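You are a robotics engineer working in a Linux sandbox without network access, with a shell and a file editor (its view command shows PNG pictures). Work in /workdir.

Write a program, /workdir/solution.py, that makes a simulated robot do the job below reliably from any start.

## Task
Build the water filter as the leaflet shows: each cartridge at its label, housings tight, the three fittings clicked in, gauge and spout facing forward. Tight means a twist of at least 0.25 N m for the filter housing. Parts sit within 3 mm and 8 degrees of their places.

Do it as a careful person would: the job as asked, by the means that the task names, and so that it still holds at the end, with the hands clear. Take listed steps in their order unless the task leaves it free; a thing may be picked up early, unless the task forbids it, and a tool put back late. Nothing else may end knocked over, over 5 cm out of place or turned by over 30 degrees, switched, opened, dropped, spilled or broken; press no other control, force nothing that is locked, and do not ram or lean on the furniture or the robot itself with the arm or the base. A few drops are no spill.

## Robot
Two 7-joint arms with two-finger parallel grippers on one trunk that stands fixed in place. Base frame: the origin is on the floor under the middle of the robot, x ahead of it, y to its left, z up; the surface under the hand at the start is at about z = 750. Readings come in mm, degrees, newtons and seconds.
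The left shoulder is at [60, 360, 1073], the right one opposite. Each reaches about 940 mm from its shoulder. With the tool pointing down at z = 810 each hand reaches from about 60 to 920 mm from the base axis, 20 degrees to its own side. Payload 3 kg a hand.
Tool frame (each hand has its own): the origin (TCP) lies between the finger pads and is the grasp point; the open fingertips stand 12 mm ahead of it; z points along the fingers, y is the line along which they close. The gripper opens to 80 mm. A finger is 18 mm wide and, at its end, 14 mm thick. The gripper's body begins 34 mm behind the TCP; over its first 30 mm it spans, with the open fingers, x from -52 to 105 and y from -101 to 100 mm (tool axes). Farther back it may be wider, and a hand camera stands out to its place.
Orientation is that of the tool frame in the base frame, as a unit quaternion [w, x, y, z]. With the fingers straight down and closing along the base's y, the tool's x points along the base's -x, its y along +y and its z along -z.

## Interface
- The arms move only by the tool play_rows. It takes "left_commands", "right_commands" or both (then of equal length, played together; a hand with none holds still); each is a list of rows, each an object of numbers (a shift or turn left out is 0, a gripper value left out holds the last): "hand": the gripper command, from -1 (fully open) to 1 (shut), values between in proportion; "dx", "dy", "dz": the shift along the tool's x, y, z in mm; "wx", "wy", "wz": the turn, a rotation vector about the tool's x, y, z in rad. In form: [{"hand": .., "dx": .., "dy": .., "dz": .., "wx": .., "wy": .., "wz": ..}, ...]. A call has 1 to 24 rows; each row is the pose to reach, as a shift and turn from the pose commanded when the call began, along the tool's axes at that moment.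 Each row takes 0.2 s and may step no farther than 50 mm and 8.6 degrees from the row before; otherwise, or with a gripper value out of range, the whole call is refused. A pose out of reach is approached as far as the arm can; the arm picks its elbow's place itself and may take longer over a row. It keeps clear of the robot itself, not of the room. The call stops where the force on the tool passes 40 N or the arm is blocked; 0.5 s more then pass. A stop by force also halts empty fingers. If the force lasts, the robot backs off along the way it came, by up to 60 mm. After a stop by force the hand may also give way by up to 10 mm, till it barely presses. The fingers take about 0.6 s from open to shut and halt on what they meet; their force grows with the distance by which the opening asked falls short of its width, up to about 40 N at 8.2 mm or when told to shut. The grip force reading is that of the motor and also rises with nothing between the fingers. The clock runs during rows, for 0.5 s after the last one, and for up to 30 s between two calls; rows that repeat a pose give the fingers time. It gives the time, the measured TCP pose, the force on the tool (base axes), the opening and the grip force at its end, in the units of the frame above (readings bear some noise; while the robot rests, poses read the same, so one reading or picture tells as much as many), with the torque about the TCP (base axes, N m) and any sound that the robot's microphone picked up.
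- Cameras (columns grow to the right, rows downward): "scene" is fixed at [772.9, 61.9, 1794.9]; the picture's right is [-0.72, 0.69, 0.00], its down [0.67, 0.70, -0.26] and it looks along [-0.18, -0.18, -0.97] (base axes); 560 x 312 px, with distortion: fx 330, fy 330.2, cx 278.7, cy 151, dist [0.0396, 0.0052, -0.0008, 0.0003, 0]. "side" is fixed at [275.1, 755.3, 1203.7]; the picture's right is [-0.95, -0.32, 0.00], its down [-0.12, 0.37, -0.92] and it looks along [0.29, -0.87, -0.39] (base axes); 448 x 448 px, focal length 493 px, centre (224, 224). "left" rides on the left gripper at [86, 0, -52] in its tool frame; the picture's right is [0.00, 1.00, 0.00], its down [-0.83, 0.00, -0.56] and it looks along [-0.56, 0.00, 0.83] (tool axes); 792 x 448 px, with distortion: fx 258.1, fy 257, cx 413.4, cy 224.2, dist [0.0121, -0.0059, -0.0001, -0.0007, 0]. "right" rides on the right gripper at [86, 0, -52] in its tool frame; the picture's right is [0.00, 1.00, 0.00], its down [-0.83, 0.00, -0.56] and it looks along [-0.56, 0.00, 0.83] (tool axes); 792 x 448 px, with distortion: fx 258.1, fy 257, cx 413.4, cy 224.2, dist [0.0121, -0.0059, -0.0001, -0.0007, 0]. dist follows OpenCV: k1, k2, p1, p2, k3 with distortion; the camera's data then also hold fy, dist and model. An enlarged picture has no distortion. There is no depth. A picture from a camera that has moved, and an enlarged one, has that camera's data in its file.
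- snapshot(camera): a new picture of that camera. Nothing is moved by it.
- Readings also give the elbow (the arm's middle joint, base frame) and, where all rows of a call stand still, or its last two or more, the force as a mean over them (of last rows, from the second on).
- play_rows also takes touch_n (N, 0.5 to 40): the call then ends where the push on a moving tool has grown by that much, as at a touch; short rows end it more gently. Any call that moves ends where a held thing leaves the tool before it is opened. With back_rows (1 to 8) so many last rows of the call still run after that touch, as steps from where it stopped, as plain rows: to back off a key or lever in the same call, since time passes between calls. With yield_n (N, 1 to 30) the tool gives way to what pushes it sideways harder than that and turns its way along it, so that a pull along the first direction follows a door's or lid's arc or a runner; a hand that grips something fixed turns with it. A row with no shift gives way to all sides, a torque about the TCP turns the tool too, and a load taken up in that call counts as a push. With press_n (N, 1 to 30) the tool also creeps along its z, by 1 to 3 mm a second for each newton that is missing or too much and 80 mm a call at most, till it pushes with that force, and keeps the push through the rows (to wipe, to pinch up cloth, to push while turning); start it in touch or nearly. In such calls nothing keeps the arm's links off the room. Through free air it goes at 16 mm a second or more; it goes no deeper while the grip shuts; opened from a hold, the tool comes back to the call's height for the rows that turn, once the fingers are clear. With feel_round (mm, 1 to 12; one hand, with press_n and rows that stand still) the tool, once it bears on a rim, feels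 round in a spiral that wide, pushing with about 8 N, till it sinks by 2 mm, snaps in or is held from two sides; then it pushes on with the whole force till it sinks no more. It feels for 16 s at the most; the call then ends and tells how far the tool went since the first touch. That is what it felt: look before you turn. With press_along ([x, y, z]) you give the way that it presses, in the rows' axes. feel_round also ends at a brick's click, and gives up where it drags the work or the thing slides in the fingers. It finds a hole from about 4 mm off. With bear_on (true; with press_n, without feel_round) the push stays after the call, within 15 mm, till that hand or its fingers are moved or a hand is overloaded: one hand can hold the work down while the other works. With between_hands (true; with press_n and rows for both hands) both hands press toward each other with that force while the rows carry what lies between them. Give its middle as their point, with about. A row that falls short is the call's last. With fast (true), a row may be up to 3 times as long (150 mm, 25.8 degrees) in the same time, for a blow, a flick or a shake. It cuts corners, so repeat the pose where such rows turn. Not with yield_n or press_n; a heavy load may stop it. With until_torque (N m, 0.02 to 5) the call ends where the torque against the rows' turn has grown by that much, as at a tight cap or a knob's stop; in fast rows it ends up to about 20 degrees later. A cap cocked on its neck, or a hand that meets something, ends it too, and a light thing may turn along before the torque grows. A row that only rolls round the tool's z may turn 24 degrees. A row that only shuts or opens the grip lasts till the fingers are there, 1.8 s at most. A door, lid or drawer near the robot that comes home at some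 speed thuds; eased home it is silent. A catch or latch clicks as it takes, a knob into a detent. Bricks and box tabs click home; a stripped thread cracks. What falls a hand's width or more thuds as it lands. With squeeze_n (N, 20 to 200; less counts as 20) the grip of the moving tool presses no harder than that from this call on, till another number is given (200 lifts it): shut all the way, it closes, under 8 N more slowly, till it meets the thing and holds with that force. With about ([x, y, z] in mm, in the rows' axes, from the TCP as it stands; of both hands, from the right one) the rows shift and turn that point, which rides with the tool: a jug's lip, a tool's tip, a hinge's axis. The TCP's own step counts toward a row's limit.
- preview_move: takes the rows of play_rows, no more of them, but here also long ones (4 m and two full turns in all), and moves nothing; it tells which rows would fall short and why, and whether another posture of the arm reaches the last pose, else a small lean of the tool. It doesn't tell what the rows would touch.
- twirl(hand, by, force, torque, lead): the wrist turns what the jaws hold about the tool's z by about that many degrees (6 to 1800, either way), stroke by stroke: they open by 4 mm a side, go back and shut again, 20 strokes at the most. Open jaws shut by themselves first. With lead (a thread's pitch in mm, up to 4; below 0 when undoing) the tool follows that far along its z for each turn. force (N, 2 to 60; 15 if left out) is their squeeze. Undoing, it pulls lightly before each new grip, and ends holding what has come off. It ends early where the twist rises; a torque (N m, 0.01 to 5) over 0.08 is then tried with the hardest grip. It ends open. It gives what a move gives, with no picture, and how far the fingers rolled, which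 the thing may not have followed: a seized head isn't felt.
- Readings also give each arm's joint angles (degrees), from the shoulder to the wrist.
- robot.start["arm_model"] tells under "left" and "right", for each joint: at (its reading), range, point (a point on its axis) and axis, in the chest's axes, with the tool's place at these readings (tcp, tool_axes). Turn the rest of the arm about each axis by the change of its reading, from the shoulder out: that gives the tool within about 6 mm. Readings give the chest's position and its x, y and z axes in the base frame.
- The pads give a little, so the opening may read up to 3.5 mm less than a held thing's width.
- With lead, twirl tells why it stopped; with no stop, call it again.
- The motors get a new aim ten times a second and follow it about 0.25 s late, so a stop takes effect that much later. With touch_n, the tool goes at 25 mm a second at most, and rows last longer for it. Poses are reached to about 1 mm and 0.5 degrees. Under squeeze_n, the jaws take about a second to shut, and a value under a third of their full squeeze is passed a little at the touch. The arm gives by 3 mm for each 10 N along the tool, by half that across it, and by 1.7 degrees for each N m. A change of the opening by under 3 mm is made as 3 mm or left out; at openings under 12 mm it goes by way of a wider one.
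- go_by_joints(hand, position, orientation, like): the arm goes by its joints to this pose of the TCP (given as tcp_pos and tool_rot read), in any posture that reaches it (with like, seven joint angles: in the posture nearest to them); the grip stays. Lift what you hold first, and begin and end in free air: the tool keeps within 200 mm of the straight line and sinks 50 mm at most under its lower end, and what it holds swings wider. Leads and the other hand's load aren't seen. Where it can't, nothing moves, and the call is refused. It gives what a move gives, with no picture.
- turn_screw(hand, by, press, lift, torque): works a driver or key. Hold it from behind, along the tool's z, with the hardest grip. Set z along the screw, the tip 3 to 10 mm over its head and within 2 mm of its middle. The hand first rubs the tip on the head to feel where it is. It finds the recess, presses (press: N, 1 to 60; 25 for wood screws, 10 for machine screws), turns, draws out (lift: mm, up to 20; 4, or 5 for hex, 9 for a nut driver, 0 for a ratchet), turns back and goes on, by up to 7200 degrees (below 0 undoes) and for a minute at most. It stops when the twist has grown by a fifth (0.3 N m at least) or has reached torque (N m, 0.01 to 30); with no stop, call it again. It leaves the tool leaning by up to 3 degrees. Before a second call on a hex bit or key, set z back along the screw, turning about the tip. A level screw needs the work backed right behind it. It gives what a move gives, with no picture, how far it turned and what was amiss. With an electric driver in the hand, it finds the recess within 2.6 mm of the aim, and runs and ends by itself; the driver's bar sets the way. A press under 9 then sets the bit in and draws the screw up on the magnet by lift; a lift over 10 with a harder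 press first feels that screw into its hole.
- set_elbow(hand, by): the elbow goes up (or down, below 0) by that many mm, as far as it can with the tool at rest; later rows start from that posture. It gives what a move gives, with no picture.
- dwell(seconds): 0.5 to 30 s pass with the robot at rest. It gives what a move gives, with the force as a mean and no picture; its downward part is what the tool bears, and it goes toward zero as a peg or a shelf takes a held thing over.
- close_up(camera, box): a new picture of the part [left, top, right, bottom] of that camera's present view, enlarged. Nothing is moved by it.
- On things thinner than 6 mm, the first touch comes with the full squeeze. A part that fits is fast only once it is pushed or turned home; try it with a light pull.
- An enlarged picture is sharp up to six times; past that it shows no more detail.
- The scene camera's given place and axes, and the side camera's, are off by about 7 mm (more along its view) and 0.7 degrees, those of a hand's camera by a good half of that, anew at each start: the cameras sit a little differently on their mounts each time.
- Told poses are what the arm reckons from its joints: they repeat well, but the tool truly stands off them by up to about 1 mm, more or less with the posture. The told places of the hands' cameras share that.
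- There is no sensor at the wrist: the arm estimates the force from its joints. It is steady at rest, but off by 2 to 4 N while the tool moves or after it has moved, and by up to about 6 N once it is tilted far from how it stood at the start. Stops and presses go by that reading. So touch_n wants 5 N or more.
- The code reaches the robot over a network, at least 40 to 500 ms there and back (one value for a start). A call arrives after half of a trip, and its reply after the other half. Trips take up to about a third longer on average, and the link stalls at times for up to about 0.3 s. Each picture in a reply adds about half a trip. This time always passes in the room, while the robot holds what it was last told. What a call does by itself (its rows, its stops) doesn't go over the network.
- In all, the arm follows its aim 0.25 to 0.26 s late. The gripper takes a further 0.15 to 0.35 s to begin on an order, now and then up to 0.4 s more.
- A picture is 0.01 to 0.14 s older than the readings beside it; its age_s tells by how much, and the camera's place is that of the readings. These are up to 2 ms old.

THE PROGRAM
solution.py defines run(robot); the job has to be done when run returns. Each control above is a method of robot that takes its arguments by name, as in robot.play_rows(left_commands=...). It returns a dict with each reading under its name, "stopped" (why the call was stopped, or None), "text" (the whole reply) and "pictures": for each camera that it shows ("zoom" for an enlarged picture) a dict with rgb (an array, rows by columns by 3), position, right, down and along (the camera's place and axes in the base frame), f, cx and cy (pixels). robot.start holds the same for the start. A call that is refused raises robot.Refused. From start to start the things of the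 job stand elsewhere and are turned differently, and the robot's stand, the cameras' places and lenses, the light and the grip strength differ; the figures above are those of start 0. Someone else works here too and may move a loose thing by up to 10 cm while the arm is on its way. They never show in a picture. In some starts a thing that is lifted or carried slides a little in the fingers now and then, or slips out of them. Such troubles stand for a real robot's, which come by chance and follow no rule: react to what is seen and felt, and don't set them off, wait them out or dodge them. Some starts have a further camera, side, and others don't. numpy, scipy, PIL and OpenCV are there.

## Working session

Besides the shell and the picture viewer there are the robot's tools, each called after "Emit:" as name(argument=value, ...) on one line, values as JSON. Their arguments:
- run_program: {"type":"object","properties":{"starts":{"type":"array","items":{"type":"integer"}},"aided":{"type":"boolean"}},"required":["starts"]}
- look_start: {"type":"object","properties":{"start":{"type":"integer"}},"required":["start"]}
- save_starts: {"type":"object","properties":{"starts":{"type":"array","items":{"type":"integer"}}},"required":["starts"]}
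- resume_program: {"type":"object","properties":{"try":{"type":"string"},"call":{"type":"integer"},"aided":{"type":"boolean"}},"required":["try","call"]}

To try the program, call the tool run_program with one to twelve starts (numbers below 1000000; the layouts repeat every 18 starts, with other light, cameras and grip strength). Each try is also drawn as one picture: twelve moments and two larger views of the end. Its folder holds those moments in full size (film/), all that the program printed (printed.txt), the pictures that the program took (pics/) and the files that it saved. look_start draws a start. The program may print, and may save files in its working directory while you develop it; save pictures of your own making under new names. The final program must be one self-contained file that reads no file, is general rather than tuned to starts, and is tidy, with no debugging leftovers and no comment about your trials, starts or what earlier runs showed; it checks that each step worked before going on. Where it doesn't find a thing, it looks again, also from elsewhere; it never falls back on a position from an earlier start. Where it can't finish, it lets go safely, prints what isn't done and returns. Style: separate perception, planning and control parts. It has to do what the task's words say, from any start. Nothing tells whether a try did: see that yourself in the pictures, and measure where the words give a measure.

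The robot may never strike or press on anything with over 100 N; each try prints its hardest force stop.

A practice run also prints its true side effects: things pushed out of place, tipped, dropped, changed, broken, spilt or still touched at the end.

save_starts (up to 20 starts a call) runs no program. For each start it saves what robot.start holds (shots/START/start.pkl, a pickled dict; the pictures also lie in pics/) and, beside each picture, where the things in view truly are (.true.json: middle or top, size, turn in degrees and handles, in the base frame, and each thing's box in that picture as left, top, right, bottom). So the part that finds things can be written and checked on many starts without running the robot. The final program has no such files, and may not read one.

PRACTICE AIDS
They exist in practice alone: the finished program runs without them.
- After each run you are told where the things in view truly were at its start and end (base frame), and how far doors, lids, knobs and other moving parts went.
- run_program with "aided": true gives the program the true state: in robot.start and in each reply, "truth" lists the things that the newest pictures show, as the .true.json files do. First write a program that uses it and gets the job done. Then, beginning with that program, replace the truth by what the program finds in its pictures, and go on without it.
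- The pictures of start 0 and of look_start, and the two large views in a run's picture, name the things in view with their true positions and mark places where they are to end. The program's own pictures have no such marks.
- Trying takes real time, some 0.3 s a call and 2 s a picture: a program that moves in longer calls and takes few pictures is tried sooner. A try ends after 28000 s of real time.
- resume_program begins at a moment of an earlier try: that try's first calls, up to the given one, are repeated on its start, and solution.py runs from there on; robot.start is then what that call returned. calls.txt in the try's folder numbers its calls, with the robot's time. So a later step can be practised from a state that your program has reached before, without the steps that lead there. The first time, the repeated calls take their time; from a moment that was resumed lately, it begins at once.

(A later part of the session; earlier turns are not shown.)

View /workdir/pics/a.png

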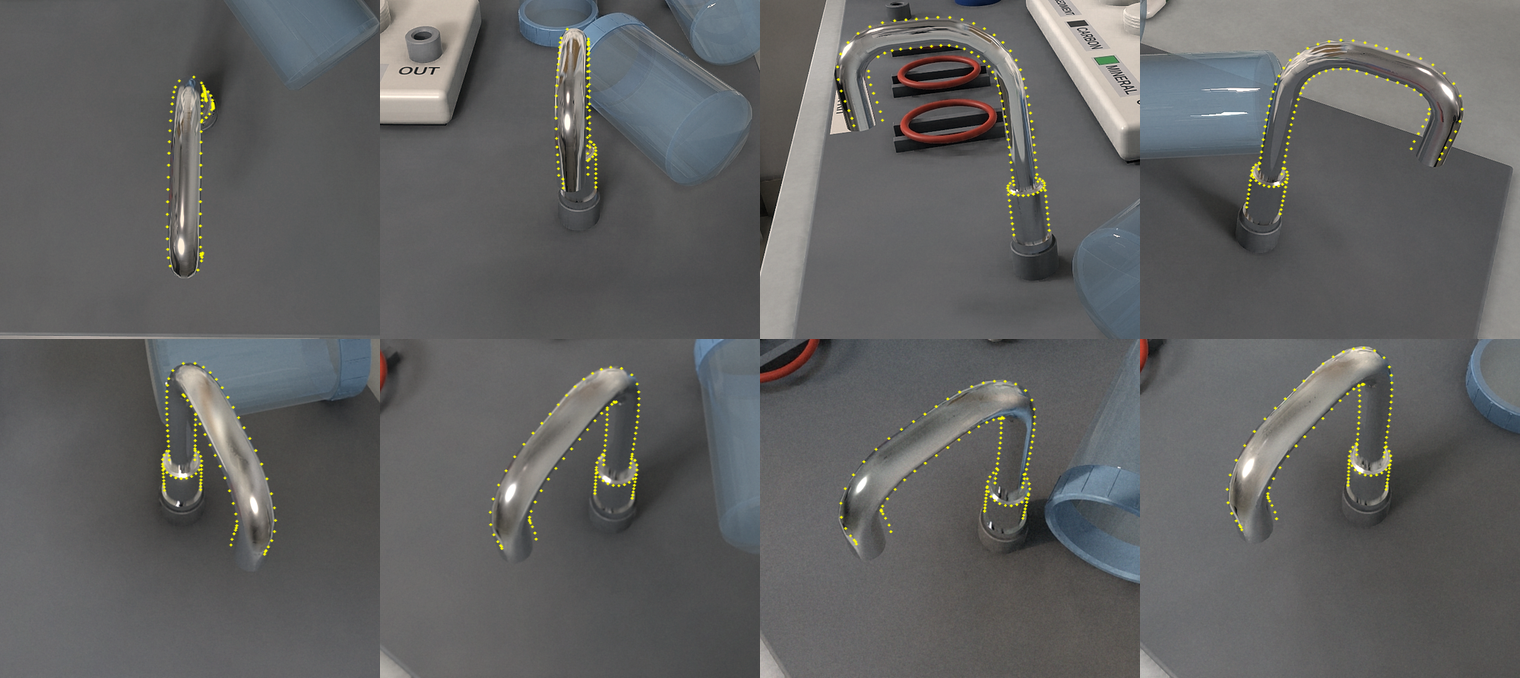

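```bash
cd /workdir && ls -la . src dev && wc -l src/*.py && cat src/10_geometry.py src/20_shapes.py
```

```text
.:
total 48
drwxr-xr-x  9 agent agent 4096 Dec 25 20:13 .
drwxr-xr-x 22 root  root  4096 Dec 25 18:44 ..
drwxr-xr-x  2 agent agent 4096 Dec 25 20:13 data
drwxr-xr-x  2 agent agent 4096 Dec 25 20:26 dev
drwxr-xr-x  2 agent agent 4096 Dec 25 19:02 pics
drwxr-xr-x 22 agent agent 4096 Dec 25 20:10 runs
drwxr-xr-x 20 agent agent 4096 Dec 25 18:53 shots
-rw-r--r--  1 agent agent 5586 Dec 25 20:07 solution.py
drwxr-xr-x  2 agent agent 4096 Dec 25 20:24 src
drwxr-xr-x  3 agent agent 4096 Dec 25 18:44 start0

dev:
total 107060
drwxr-xr-x 2 agent agent      4096 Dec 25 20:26 .
drwxr-xr-x 9 agent agent      4096 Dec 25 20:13 ..
-rw-r--r-- 1 agent agent      5381 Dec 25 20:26 cal.pkl
-rw-r--r-- 1 agent agent 109501505 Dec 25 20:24 close.pkl
-rw-r--r-- 1 agent agent      1135 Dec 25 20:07 dry.py
-rw-r--r-- 1 agent agent      3947 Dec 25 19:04 eng.py
-rw-r--r-- 1 agent agent       293 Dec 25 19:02 he2.pkl
-rw-r--r-- 1 agent agent      1745 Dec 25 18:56 lib0.py
-rw-r--r-- 1 agent agent      2731 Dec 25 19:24 lib1.py
-rw-r--r-- 1 agent agent      1216 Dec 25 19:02 meas.py
-rw-r--r-- 1 agent agent       773 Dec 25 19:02 mont.py
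-rw-r--r-- 1 agent agent       817 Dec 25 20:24 p1.py
-rw-r--r-- 1 agent agent      1416 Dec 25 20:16 p2.py
-rw-r--r-- 1 agent agent      1221 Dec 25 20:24 p3.py
-rw-r--r-- 1 agent agent       641 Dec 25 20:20 p4.py
-rw-r--r-- 1 agent agent      1384 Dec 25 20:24 p5.py
-rw-r--r-- 1 agent agent      2830 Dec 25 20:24 p6.py
-rw-r--r-- 1 agent agent      1251 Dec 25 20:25 p7.py
-rw-r--r-- 1 agent agent      1959 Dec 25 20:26 p8.py
-rw-r--r-- 1 agent agent      1357 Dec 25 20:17 pv.py
-rw-r--r-- 1 agent agent     18595 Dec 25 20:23 survey.pkl
-rw-r--r-- 1 agent agent      2060 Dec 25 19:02 t1.py
-rw-r--r-- 1 agent agent      1182 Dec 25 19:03 t2.py
-rw-r--r-- 1 agent agent      1380 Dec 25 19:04 t3.py
-rw-r--r-- 1 agent agent      3625 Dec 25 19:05 t4.py
-rw-r--r-- 1 agent agent       357 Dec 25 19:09 t5.py
-rw-r--r-- 1 agent agent       262 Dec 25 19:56 truths.py

src:
total 44
drwxr-xr-x 2 agent agent 4096 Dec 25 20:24 .
drwxr-xr-x 9 agent agent 4096 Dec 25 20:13 ..
-rw-r--r-- 1 agent agent 4071 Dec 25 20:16 10_geometry.py
-rw-r--r-- 1 agent agent 7807 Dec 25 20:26 20_shapes.py
-rw-r--r-- 1 agent agent 1998 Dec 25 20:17 22_kinds.py
-rw-r--r-- 1 agent agent 9926 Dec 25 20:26 30_edges.py
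-rw-r--r-- 1 agent agent 7909 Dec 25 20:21 32_find.py
  134 src/10_geometry.py
  166 src/20_shapes.py
   54 src/22_kinds.py
  190 src/30_edges.py
  159 src/32_find.py
  703 total
"""Build the water filter of the leaflet with the two-armed robot.

Lengths are mm and angles degrees; a pose is a 4 x 4 matrix.  The file has six parts:
geometry, the kit (shapes and grasps), perception, planning, control and the job.
"""
import itertools
import math
from collections import namedtuple
from dataclasses import dataclass, field

import cv2
import numpy as np
from scipy.spatial.transform import Rotation

cv2.setNumThreads(1)

# ======================================================================================
# Geometry
# ======================================================================================

X, Y, Z = np.eye(3)
SAME = np.eye(4)
norm, inverse = np.linalg.norm, np.linalg.inv


def unit(v):
    return v / np.maximum(norm(v, axis=-1, keepdims=True), 1e-9)


def shift(x, y=None, z=None):
    pose = np.eye(4)
    pose[:3, 3] = x if y is None else (x, y, z)
    return pose


def turn(axis, degrees):
    pose = np.eye(4)
    pose[:3, :3] = cv2.Rodrigues(np.asarray(axis, float) * math.radians(degrees))[0]
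    return pose


def around(point, rotation):
    return shift(point) @ rotation @ shift(-np.asarray(point, float))


def carry(pose, points):
    return np.asarray(points, float) @ pose[:3, :3].T + pose[:3, 3]


def place(pose):
    return pose[:3, 3]


def rotation_vector(pose):
    return Rotation.from_matrix(pose[:3, :3]).as_rotvec()


def twist(step, pivot):
    """The motion made of a shift step[:3] and a turn step[3:] (rad) about pivot."""
    return shift(step[:3]) @ around(pivot, turn(step[3:], math.degrees(1)))


def untwist(motion, pivot):
    return np.r_[carry(motion, pivot) - pivot, rotation_vector(motion)]


def angle_between(a, b):
    return math.degrees(math.acos(np.clip(unit(a) @ unit(b), -1, 1)))


def heading(v):
    return math.degrees(math.atan2(v[1], v[0]))


def wrapped(degrees, middle=0):
    return (degrees - middle + 180) % 360 - 180 + middle


def circle(count):
    a = np.arange(count) * 2 * math.pi / count
    return np.c_[np.cos(a), np.sin(a), 0 * a]


def lattice(*axes):
    return np.array(list(itertools.product(*axes)), float)


def patch(half, step):
    """Level offsets that cover a square."""
    ticks = np.arange(-round(half / step), round(half / step) + 1) * step
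    return lattice(ticks, ticks, [0])


class Rod(namedtuple("Rod", "start end radius")):
    """A solid cylinder with flat ends."""

    def at(self, pose):
        return Rod(carry(pose, self.start), carry(pose, self.end), self.radius)

    def split(self, vectors):
        axis = unit(np.subtract(self.end, self.start))
        along = vectors @ axis
        return along, vectors - along[..., None] * axis

    def distance(self, points):
        along, across = self.split(points - self.start)
        half = math.dist(self.start, self.end) / 2
        a, b = np.abs(along - half) - half, norm(across, axis=-1) - self.radius
        return np.hypot(np.maximum(a, 0), np.maximum(b, 0)) + np.minimum(np.maximum(a, b), 0)

    def hides(self, points, eye, skin=0.7):
        pz, pr = self.split(points - self.start)
        dz, dr = self.split(eye - points)
        a, b = (dr * dr).sum(1) + 1e-9, (pr * dr).sum(1)
        square = b * b - a * ((pr * pr).sum(1) - (self.radius - skin) ** 2)
        root = np.sqrt(np.maximum(square, 0))
        dz = np.where(np.abs(dz) < 1e-9, 1e-9, dz)
        near, far = (skin - pz) / dz, (math.dist(self.start, self.end) - skin - pz) / dz
        first = np.maximum(np.maximum((-b - root) / a, np.minimum(near, far)), 0)
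        last = np.minimum(np.minimum((-b + root) / a, np.maximum(near, far)), 1)
        return last > first


class Block(namedtuple("Block", "pose low high")):
    """A solid box between two corners, given in the frame pose."""

    def at(self, pose):
        return Block(pose @ self.pose, self.low, self.high)

    def distance(self, points):
        local = carry(inverse(self.pose), points)
        out = np.maximum(self.low - local, local - self.high)
        return norm(np.maximum(out, 0), axis=-1) + np.minimum(out.max(-1), 0)


# ======================================================================================
# The kit: what its parts look like, how they rest and where they are held
# ======================================================================================

# A key weighs log(red, green, blue) so that it is higher inside an edge than outside.
RED, ORANGE, BRASS = np.array([(2, -2, 0), (1.6, 0, -1.6), (1, 1, -2)])
BLUE, GREEN, PALE_BLUE, BEIGE = np.array([(-2.3, 0, 2.3), (-1.6, 3.2, -1.6), (-10, 0, 10), (8, 4, -12)])
DARK, LIGHT, ANY = np.array([(-1.5, -1.5, -1.5), (1.5, 1.5, 1.5), (0, 0, 0)])

Edges = namedtuple("Edges", "points tangents inwards keys")


class Shape:
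    """The edges that a rigid thing shows, drawn in its own frame."""

    def __init__(self, clear=False):
        self.clear = clear
        self.fixed = np.zeros((0, 6, 3))  # point, tangent, inward, key, two face normals
        self.round = np.zeros((0, 4, 3))  # axis point, tangent, radius, key
        self.solids = []

    def _add(self, pose, points, tangents, inwards, key, face, other_face):
        rows = np.stack(np.broadcast_arrays(points, tangents, inwards, key, face, other_face), 1)
        rows[:, [1, 2, 4, 5]] = rows[:, [1, 2, 4, 5]] @ pose[:3, :3].T
        rows[:, 0] = carry(pose, points)
        self.fixed = np.concatenate([self.fixed, rows])
        return self

    @staticmethod
    def _hoop(z, radius):
        out = circle(int(14 + 1.2 * radius))
        return out * radius + z * Z, np.cross(Z, out), out

    def rim(self, z, radius, key, facing, pose=SAME):
        """The end of a cylinder, where it stands out against the background."""
        points, tangents, out = self._hoop(z, radius)
        return self._add(pose, points, tangents, -out - facing * Z, key, out, facing * Z)

    def disc(self, z, radius, key, facing, pose=SAME):
        """A round patch or hole in an end face."""
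        points, tangents, out = self._hoop(z, radius)
        return self._add(pose, points, tangents, -out, key, facing * Z, 0 * Z)

    def band(self, z, radius, key, toward, pose=SAME):
        """A change of colour round a cylinder's wall."""
        points, tangents, out = self._hoop(z, radius)
        return self._add(pose, points, tangents, toward * Z, key, out, 0 * Z)

    def rectangle(self, middle, half_x, half_y, key, step):
        for along, out, length, reach in ((X, Y, half_x, half_y), (Y, X, half_y, half_x)):
            ticks = np.linspace(-length, length, int(2 * length / step) + 2)[1:-1, None]
            for side in (out, -out):
                self._add(shift(middle), ticks * along + side * reach, along, -side, key, Z, 0 * Z)
        return self

    def tube(self, path, radius, key):
        rows = np.broadcast_arrays(path, unit(np.gradient(path, axis=0)), radius, key)
        self.round = np.concatenate([self.round, np.stack(rows, 1)])
        return self

    def wall(self, low, high, radius, key, pose=SAME):
        heights = np.linspace(low, high, int((high - low) / 4) + 4)[1:-1, None]
        self.solids.append(Rod(low * Z, high * Z, radius).at(pose))
        return self.tube(carry(pose, heights * Z), radius, key)

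    def edges(self, pose, eye, blockers=()):
        """The edges in sight of the eye when the thing has this pose."""
        local_eye = carry(inverse(pose), eye)
        sight = unit(local_eye - self.fixed[:, 0])
        facing = np.einsum("nfk,nk->nf", self.fixed[:, 4:], sight) > 0.12
        rows = [self.fixed[facing[:, 0] ^ facing[:, 1], :4]]
        middle, tangent, radius, key = self.round.transpose(1, 0, 2)
        sight = local_eye - middle
        sight -= tangent * (sight * tangent).sum(1, keepdims=True)
        near = np.minimum(radius / (norm(sight, axis=1, keepdims=True) + 1e-9), 1)
        aside = np.cross(tangent, unit(sight)) * np.sqrt(1 - near ** 2)
        for out in (near * unit(sight) + aside, near * unit(sight) - aside):
            rows.append(np.stack([middle + radius * out, tangent, -out, key], 1)[near[:, 0] < 0.7])
        rows = np.concatenate(rows)
        for solid in () if self.clear else self.solids:
            rows = rows[~solid.hides(rows[:, 0], local_eye)]
        rows[:, :3] = rows[:, :3] @ pose[:3, :3].T
        rows[:, 0] += place(pose)
        for solid in blockers:
            rows = rows[~solid.hides(rows[:, 0], eye)]
        return Edges(*rows.transpose(1, 0, 2))


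# The board's frame lies in the middle of its top; x points away from its front edge.
TABLE_HEIGHT, BOARD_THICKNESS = 750, 5
BOARD = Shape().rectangle(0 * Z, 170, 350, DARK, 14)
RAILS = [np.array([-95, y, 0]) for y in (85, 0, -85)]
HOLDERS = {"gauge": np.array([-125, 255, 0]), "connector": np.array([-125, 165, 0]),
           "spout": np.array([-70, -235, 0])}
HOLDER = Shape().wall(0, 13, 10, ANY).disc(13, 10, LIGHT, 1).disc(13, 5.5, DARK, 1)

# The base's frame lies on its top under the middle spigot; the labels are on its -x side.
BASE_HEIGHT = 26
SEATS = [np.array([0, y, 0]) for y in (85, 0, -85)]
LABELS = [seat + (-53.8, 27.3, 0.3) for seat in SEATS]
PORTS = {"gauge": np.array([19.9, 140.2, 0]), "connector": np.array([-34.1, 140.2, 0]),
         "spout": np.array([-34.1, -140.2, 0])}


def base_shape(rough):
    shape = Shape()
    for label in LABELS:
        shape.rectangle(label, 7.2, 7.2, ANY, 2.2)
    for port in map(shift, PORTS.values()):
        shape.wall(0, 14, 9.8, DARK, port).rim(0.3, 9.9, DARK, -1, port)
        shape.rim(13.5, 10, DARK, 1, port).disc(13.4, 5, DARK, 1, port)
    if rough:
        return shape.rectangle((-15, 0, -4), 58.5, 160, LIGHT, 8)
    for seat in map(shift, SEATS):
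        shape.wall(2, 13, 23.5, ANY, seat).wall(15, 27, 7, ANY, seat)
    return shape


def cartridge_shape(key):
    shape = Shape().wall(4.8, 71.6, 19.95, key)
    for end, band, facing in ((0, 4.7, -1), (76.3, 71.7, 1)):
        shape.band(band, 20, key, -facing).disc(end, 19.85, key, facing)
        shape.disc(end - facing, 7.4, DARK, facing)
    shape.solids = [Rod(0.5 * Z, 75.5 * Z, 20)]
    return shape


def housing_shape():
    collar = 0.8 * PALE_BLUE + 0.4 * LIGHT
    shape = Shape(clear=True).wall(0, 12.3, 28.5, PALE_BLUE).wall(12.3, 94, 27, PALE_BLUE)
    shape.rim(0, 28.3, PALE_BLUE, -1).rim(12.3, 28.4, collar, 1).disc(12.7, 24.2, -collar, 1)
    return shape.rim(92.6, 26.8, PALE_BLUE, 1)


def connector_shape():
    shape = Shape().wall(0, 12, 5, ORANGE).wall(12, 15, 8.5, ORANGE).wall(15, 31, 8, ORANGE)
    shape.wall(31, 46, 5.1, ORANGE).rim(0.3, 4.6, ORANGE, -1).rim(12, 8.5, ORANGE, -1)
    return shape.rim(31, 8, ORANGE, 1).rim(46, 4.4, ORANGE, 1)


def gauge_shape():
    dial = shift(0, 0, 43.5) @ turn(Y, -90)
    shape = Shape().wall(0, 12, 5, BRASS).wall(12, 16, 8.5, BRASS).wall(16, 25, 5, BRASS)
    shape.rim(0.3, 4.6, BRASS, -1).rim(12, 8.5, BRASS, -1).rim(16, 8.5, BRASS, 1)
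    shape.wall(-8, 8, 19, DARK, dial).rim(-7.7, 19, DARK, -1, dial).rim(7.7, 19, DARK, 1, dial)
    return shape.disc(8.5, 17.3, LIGHT, 1, dial)


def spout_shape():
    top, bend, reach, mouth = 114, 20, 56, 82
    arc = np.radians(np.linspace(0, 90, 8))[:, None]
    path = np.vstack([
        np.linspace(45, top - bend, 12, endpoint=False)[:, None] * Z,
        bend * (np.cos(arc) * X + np.sin(arc) * Z) + (-bend, 0, top - bend),
        bend * (np.cos(arc) * Z - np.sin(arc) * X) + (bend - reach, 0, top - bend),
        np.linspace(top - bend, mouth, 4)[1:, None] * Z - reach * X])
    shape = Shape().tube(path, 5, ANY).wall(16, 43, 7.3, ANY).disc(43, 7.3, ANY, 1)
    shape.solids += [Rod(a, b, 5) for a, b in itertools.pairwise(path[[0, 12, 16, 20, 24, -1]])]
    return shape


BASE, ROUGH_BASE = base_shape(False), base_shape(True)
RING = Shape().tube(26.3 * circle(40), 2.2, RED)
CAP = Shape().wall(0, 11, 23, BLUE).rim(0.3, 23, BLUE, -1).rim(10.7, 23, BLUE, 1)
```

```bash
cd /workdir && cat src/22_kinds.py src/30_edges.py
```

```text
@dataclass(eq=False)
class Kind:
    """A sort of part.  Its z runs from the end that goes in first to the other end."""
    name: str
    shape: Shape
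    key: np.ndarray  # its telltale colour,
    spot: np.ndarray  # and a point that has this colour
    middle: np.ndarray
    size: float
    rests: list  # poses in which it lies still on a surface at z = 0
    count: int = 1
    round: bool = True  # whether a turn about its z makes no difference


def lying(height, roll=0, dip=0):
    return shift(0, 0, height) @ turn(Y, 90 + dip) @ turn(Z, roll)


def cartridge(name, key):
    return Kind(name, cartridge_shape(key), key, 45 * Z, 38 * Z, 76, [SAME, lying(20)])


RINGS = Kind("ring", RING, RED, 0 * Z, 0 * Z, 56, [shift(0, 0, 10), shift(0, 0, 2)], count=3)
SEDIMENT, CARBON, MINERAL = cartridge("sediment", BEIGE), cartridge("carbon", DARK), cartridge("mineral", GREEN)
CAPS = Kind("cap", CAP, BLUE, 8 * Z, 6 * Z, 46, [SAME], count=3)
HOUSINGS = Kind("housing", housing_shape(), PALE_BLUE, 47 * Z, 47.5 * Z, 95, [SAME, lying(28, dip=0.6)], count=3)
GAUGE = Kind("gauge", gauge_shape(), BRASS, 14 * Z, 31 * Z, 62,
             [shift(0, 0, 1), lying(8.6, 0, 0.6), lying(8.6, 180, 0.6)], round=False)
CONNECTOR = Kind("connector", connector_shape(), ORANGE, 23 * Z, 23 * Z, 46, [shift(0, 0, 1), lying(9, dip=2)])
SPOUT = Kind("spout", spout_shape(), LIGHT, np.array([-28, 0, 114]), np.array([-27, 0, 59]), 118,
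             [shift(0, 0, 1), lying(7.5, 90, 1), lying(7.5, -90, 1)], round=False)
CARTRIDGES = [SEDIMENT, CARBON, MINERAL]
KINDS = [RINGS, CAPS, CONNECTOR, MINERAL, HOUSINGS, GAUGE, CARBON, SEDIMENT, SPOUT]


@dataclass(eq=False)
class Part:
    kind: Kind
    pose: np.ndarray
    score: float = 1.0

    @property
    def middle(self):
        return carry(self.pose, self.kind.middle)

    @property
    def upright(self):
        return self.pose[2, 2] > 0.85

    @property
    def solids(self):
        return [solid.at(self.pose) for solid in self.kind.shape.solids]


# ======================================================================================
# Perception
# ======================================================================================

Match = namedtuple("Match", "pose score")
NO_MATCH = Match(None, -1.0)


class View:
    """A picture without distortion, as log colours, with the pose of its camera."""

    def __init__(self, picture, tool, mount_error=SAME, blockers=()):
        rgb, self.focal = picture["rgb"], picture["f"]
        self.centre = np.array([picture["cx"], picture["cy"]]) - 0.5
        if picture.get("dist") is not None:
            ideal = np.array([[self.focal, 0, self.centre[0]], [0, self.focal, self.centre[1]], Z])
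            lens = ideal.copy()
            lens[1, 1] = picture.get("fy", self.focal)
            rgb = cv2.undistort(rgb, lens, np.asarray(picture["dist"], float), None, ideal)
        rgb = rgb.astype(np.float32) + 1
        sparse = np.log(rgb[::6, ::6]).reshape(-1, 3)
        grey = np.median(sparse - sparse.mean(1, keepdims=True), 0) + np.median(sparse)
        self.tones = {0: np.log(rgb * np.exp(-grey).astype(np.float32) + 0.12)}
        self.size = np.array(rgb.shape[1::-1])
        axes = np.array([picture["right"], picture["down"], picture["along"]]).T
        told = shift(picture["position"])
        told[:3, :3] = Rotation.from_matrix(axes).as_matrix()
        self.tool, self.mount, self.blockers = tool, inverse(tool) @ told, list(blockers)
        self.remount(mount_error)

    def remount(self, mount_error):
        self.camera = self.tool @ mount_error @ self.mount
        self.eye = place(self.camera)

    def project(self, points):
        """The pixels of points, and the picture's scale there in pixels per mm."""
        local = (points - self.eye) @ self.camera[:3, :3]
        scale = self.focal / np.maximum(local[..., 2], 10)
        return local[..., :2] * scale[..., None] + self.centre, scale

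    def shows(self, pixels, border=4):
        return ((pixels > border) & (pixels < self.size - 1 - border)).all(-1)

    def tone(self, pixels, blur):
        level = 1.5 ** round(math.log(max(blur, 0.7), 1.5))
        if level not in self.tones:
            self.tones[level] = cv2.GaussianBlur(self.tones[0], (0, 0), level)
        return cv2.remap(self.tones[level], pixels.astype(np.float32), None, cv2.INTER_LINEAR,
                         borderMode=cv2.BORDER_REPLICATE)

    def normals(self, edges):
        """Pixels, scales and inward normals of edges in this picture."""
        pixels, scale = self.project(edges.points)
        along = unit(self.project(edges.points + 0.1 * edges.tangents)[0] - pixels)
        normal = along[:, ::-1] * (1, -1)
        inward = self.project(edges.points + 0.1 * edges.inwards)[0] - pixels
        return pixels, scale, normal * np.sign((normal * inward).sum(1, keepdims=True))


def contrast(inside, outside, beyond, keys):
    """How much the colours across edges look as their keys expect.

    An edge of no set colour, such as chrome's, counts where it is the last before a calm ground.
    """
    stands_out = 5 * norm(inside - outside, axis=-1) / (1 + (norm(outside - beyond, axis=-1) / 0.15) ** 2)
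    return np.where(keys.any(-1), ((inside - outside) * keys).sum(-1), stands_out)


def support(shape, pose, views, gap, offsets=np.zeros((1, 3)), blockers=(), stride=1):
    """For each offset of the pose, how well (-1 to 1) the edges are borne out within gap mm."""
    total, count = np.zeros(len(offsets)), np.zeros(len(offsets))
    for view in views:
        edges = shape.edges(pose, view.eye, [*blockers, *view.blockers])
        edges = Edges(*(column[::stride] for column in edges))
        if not len(edges.points):
            continue
        _, scale, normal = view.normals(edges)
        pixels = view.project(edges.points + offsets[:, None])[0]
        step = np.maximum(gap * scale, 1.3)
        across, blur = normal * step[:, None], 0.45 * np.median(step)
        tones = [view.tone(pixels + k * across, blur) for k in (1, -1, -3)]
        shown = view.shows(pixels)
        total += (np.tanh(contrast(*tones, edges.keys)) * shown).sum(1)
        count += shown.sum(1)
    return total / np.maximum(count, 25 / stride)


def scan(shape, poses, offsets, views, gap, blockers=(), stride=1):
    """Each pose at its best offset, the best first."""
    found = []
    for pose in poses:
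        scores = support(shape, pose, views, gap, offsets, blockers, stride)
        found.append(Match(shift(offsets[scores.argmax()]) @ pose, scores.max()))
    return sorted(found, key=lambda match: -match.score)


def edge_equations(shape, pose, view, reach, pivot, blockers=()):
    """Seek each edge within about reach mm: rows @ twist = misses, with their weights."""
    edges = shape.edges(pose, view.eye, [*blockers, *view.blockers])
    pixels, scale, normal = view.normals(edges)
    shown = view.shows(pixels)
    if not shown.any():
        return np.zeros((0, 6)), np.zeros(0), np.zeros(0)
    points, keys, pixels, scale, normal = (
        a[shown] for a in (edges.points, edges.keys, pixels, scale, normal))
    spread = max(reach * np.median(scale), 1.0)
    pitch = max(spread / 5, 1.0)
    span, ground = int(2.5 * spread / pitch) + 4, max(3, round(1.3 * np.median(scale) / pitch))
    ticks = np.arange(-span - ground, span + 1) * pitch
    line = pixels[:, None] + ticks[:, None] * normal[:, None]
    aside = (normal[:, ::-1] * (1, -1) * np.maximum(0.7 * scale, 1)[:, None])[:, None]
    profile = sum(view.tone(line + k * aside, pitch) for k in (-1, 0, 1)) / 3
    response = contrast(profile[:, ground + 4:], profile[:, ground:-4], profile[:, :-ground - 4], keys[:, None])
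    before, here, after = response[:, :-2], response[:, 1:-1], response[:, 2:]
    peak = (here >= before) & (here > after) & (here > 0)
    where = ticks[ground + 3:-3] + peak * pitch * (before - after) / np.minimum(2 * (before + after) - 4 * here, -1e-6)
    merit = peak * np.tanh(np.maximum(here, 0)) ** 1.5 * np.exp(-0.5 * (where / spread) ** 2)
    best = np.arange(len(points)), merit.argmax(1)
    depthwise = ((pixels - view.centre) * normal).sum(1) / view.focal
    pull = np.c_[normal, -depthwise] @ view.camera[:3, :3].T
    weights = merit[best] / (merit[best] + 0.15) / (0.25 ** 2 + (0.5 / scale) ** 2)
    return np.c_[pull, np.cross(points - pivot, pull)], where[best] / scale, weights


def robust_solution(rows, misses, weights, firmness, drift, reach):
    """Least squares that discount outliers, with a prior of this firmness on step + drift."""
    step = np.zeros(rows.shape[1])
    for _ in range(4):
        kept = weights / (1 + ((misses - rows @ step) / (0.7 * reach)) ** 2)
        step = np.linalg.solve(rows.T @ (rows * kept[:, None]) + firmness,
                               rows.T @ (misses * kept) - firmness @ drift)
    return step


def leeway(millimetres, degrees, frame=SAME):
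    """The firmness of a pose that is known to so many mm and degrees along the frame's axes."""
    sigma = np.r_[np.broadcast_to(millimetres, 3), np.radians(np.broadcast_to(degrees, 3))]
    axes = np.kron(np.eye(2), frame[:3, :3])
    return axes @ np.diag(1 / sigma ** 2) @ axes.T


def refine(shape, pose, views, firmness, pivot, reaches, blockers=(), anchor=None):
    """Fit the shape to the pictures, starting at pose and held loosely to anchor."""
    anchor = pose if anchor is None else anchor
    pivot = carry(anchor, pivot)
    for reach in reaches:
        found = [edge_equations(shape, pose, view, reach, pivot, blockers) for view in views]
        rows, misses, weights = map(np.concatenate, zip(*found))
        drift = untwist(pose @ inverse(anchor), pivot)
        pose = twist(robust_solution(rows, misses, weights, firmness, drift, reach), pivot) @ pose
    return Match(pose, support(shape, pose, views, 0.8, blockers=blockers)[0])


def twist_map(frame, pivot):
    """The matrix that turns a twist about a frame's origin, in its axes, into one about pivot."""
    axes = frame[:3, :3]
    return np.block([[axes, np.cross(axes.T, pivot - place(frame)).T], [np.zeros((3, 3)), axes]])


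def calibrate(groups, base):
    """The error of a hand camera's mount and the base's pose, from pictures of the base.

    Within a group only the hand rolls, so its pictures share the arm's small error of place.
    """
    views = [(index, view) for index, group in enumerate(groups) for view in group]
    seen = []
    for _, view in views:
        rough = scan(ROUGH_BASE, [base], patch(15, 2.5), [view], 2.5)[0].pose
        seen.append(refine(BASE, rough, [view], leeway(4, 1), 0 * Z, (2, 1.4, 1, 0.7)).pose)
    pivot, state = place(base), np.zeros(12 + 6 * len(groups))
    firmness = np.diag(np.concatenate([
        np.diag(leeway((30, 30, 0.5), (0.1, 0.1, 5))), np.diag(leeway(4, 0.6)),
        *[np.diag(leeway(0.4, 0.04))] * len(groups)]))
    for reach in (0.7, 0.5, 0.35, 0.35):
        equations = []
        for number, (index, view) in enumerate(views):
            rows, misses, weights = edge_equations(BASE, seen[number], view, reach, pivot)
            chain = np.zeros((6, len(state)))
            chain[:, :6] = chain[:, 12 + 6 * index:18 + 6 * index] = np.eye(6)
            chain[:, 6:12] = -twist_map(view.tool, pivot)
            misses = misses + rows @ untwist(seen[number] @ inverse(base), pivot)
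            equations.append((rows @ chain, misses, weights, chain))
        rows, misses, weights, _ = (np.concatenate(column) for column in zip(*equations))
        for tolerance in (20, 3, 1, reach):
            state += robust_solution(rows, misses - rows @ state, weights, firmness, state, tolerance)
        seen = [twist(chain @ state, pivot) @ base for *_, chain in equations]
    score = np.median([support(BASE, pose, [view], 0.8)[0] for pose, (_, view) in zip(seen, views)])
    return twist(state[6:12], 0 * Z), Match(twist(state[:6], pivot) @ base, score)
```

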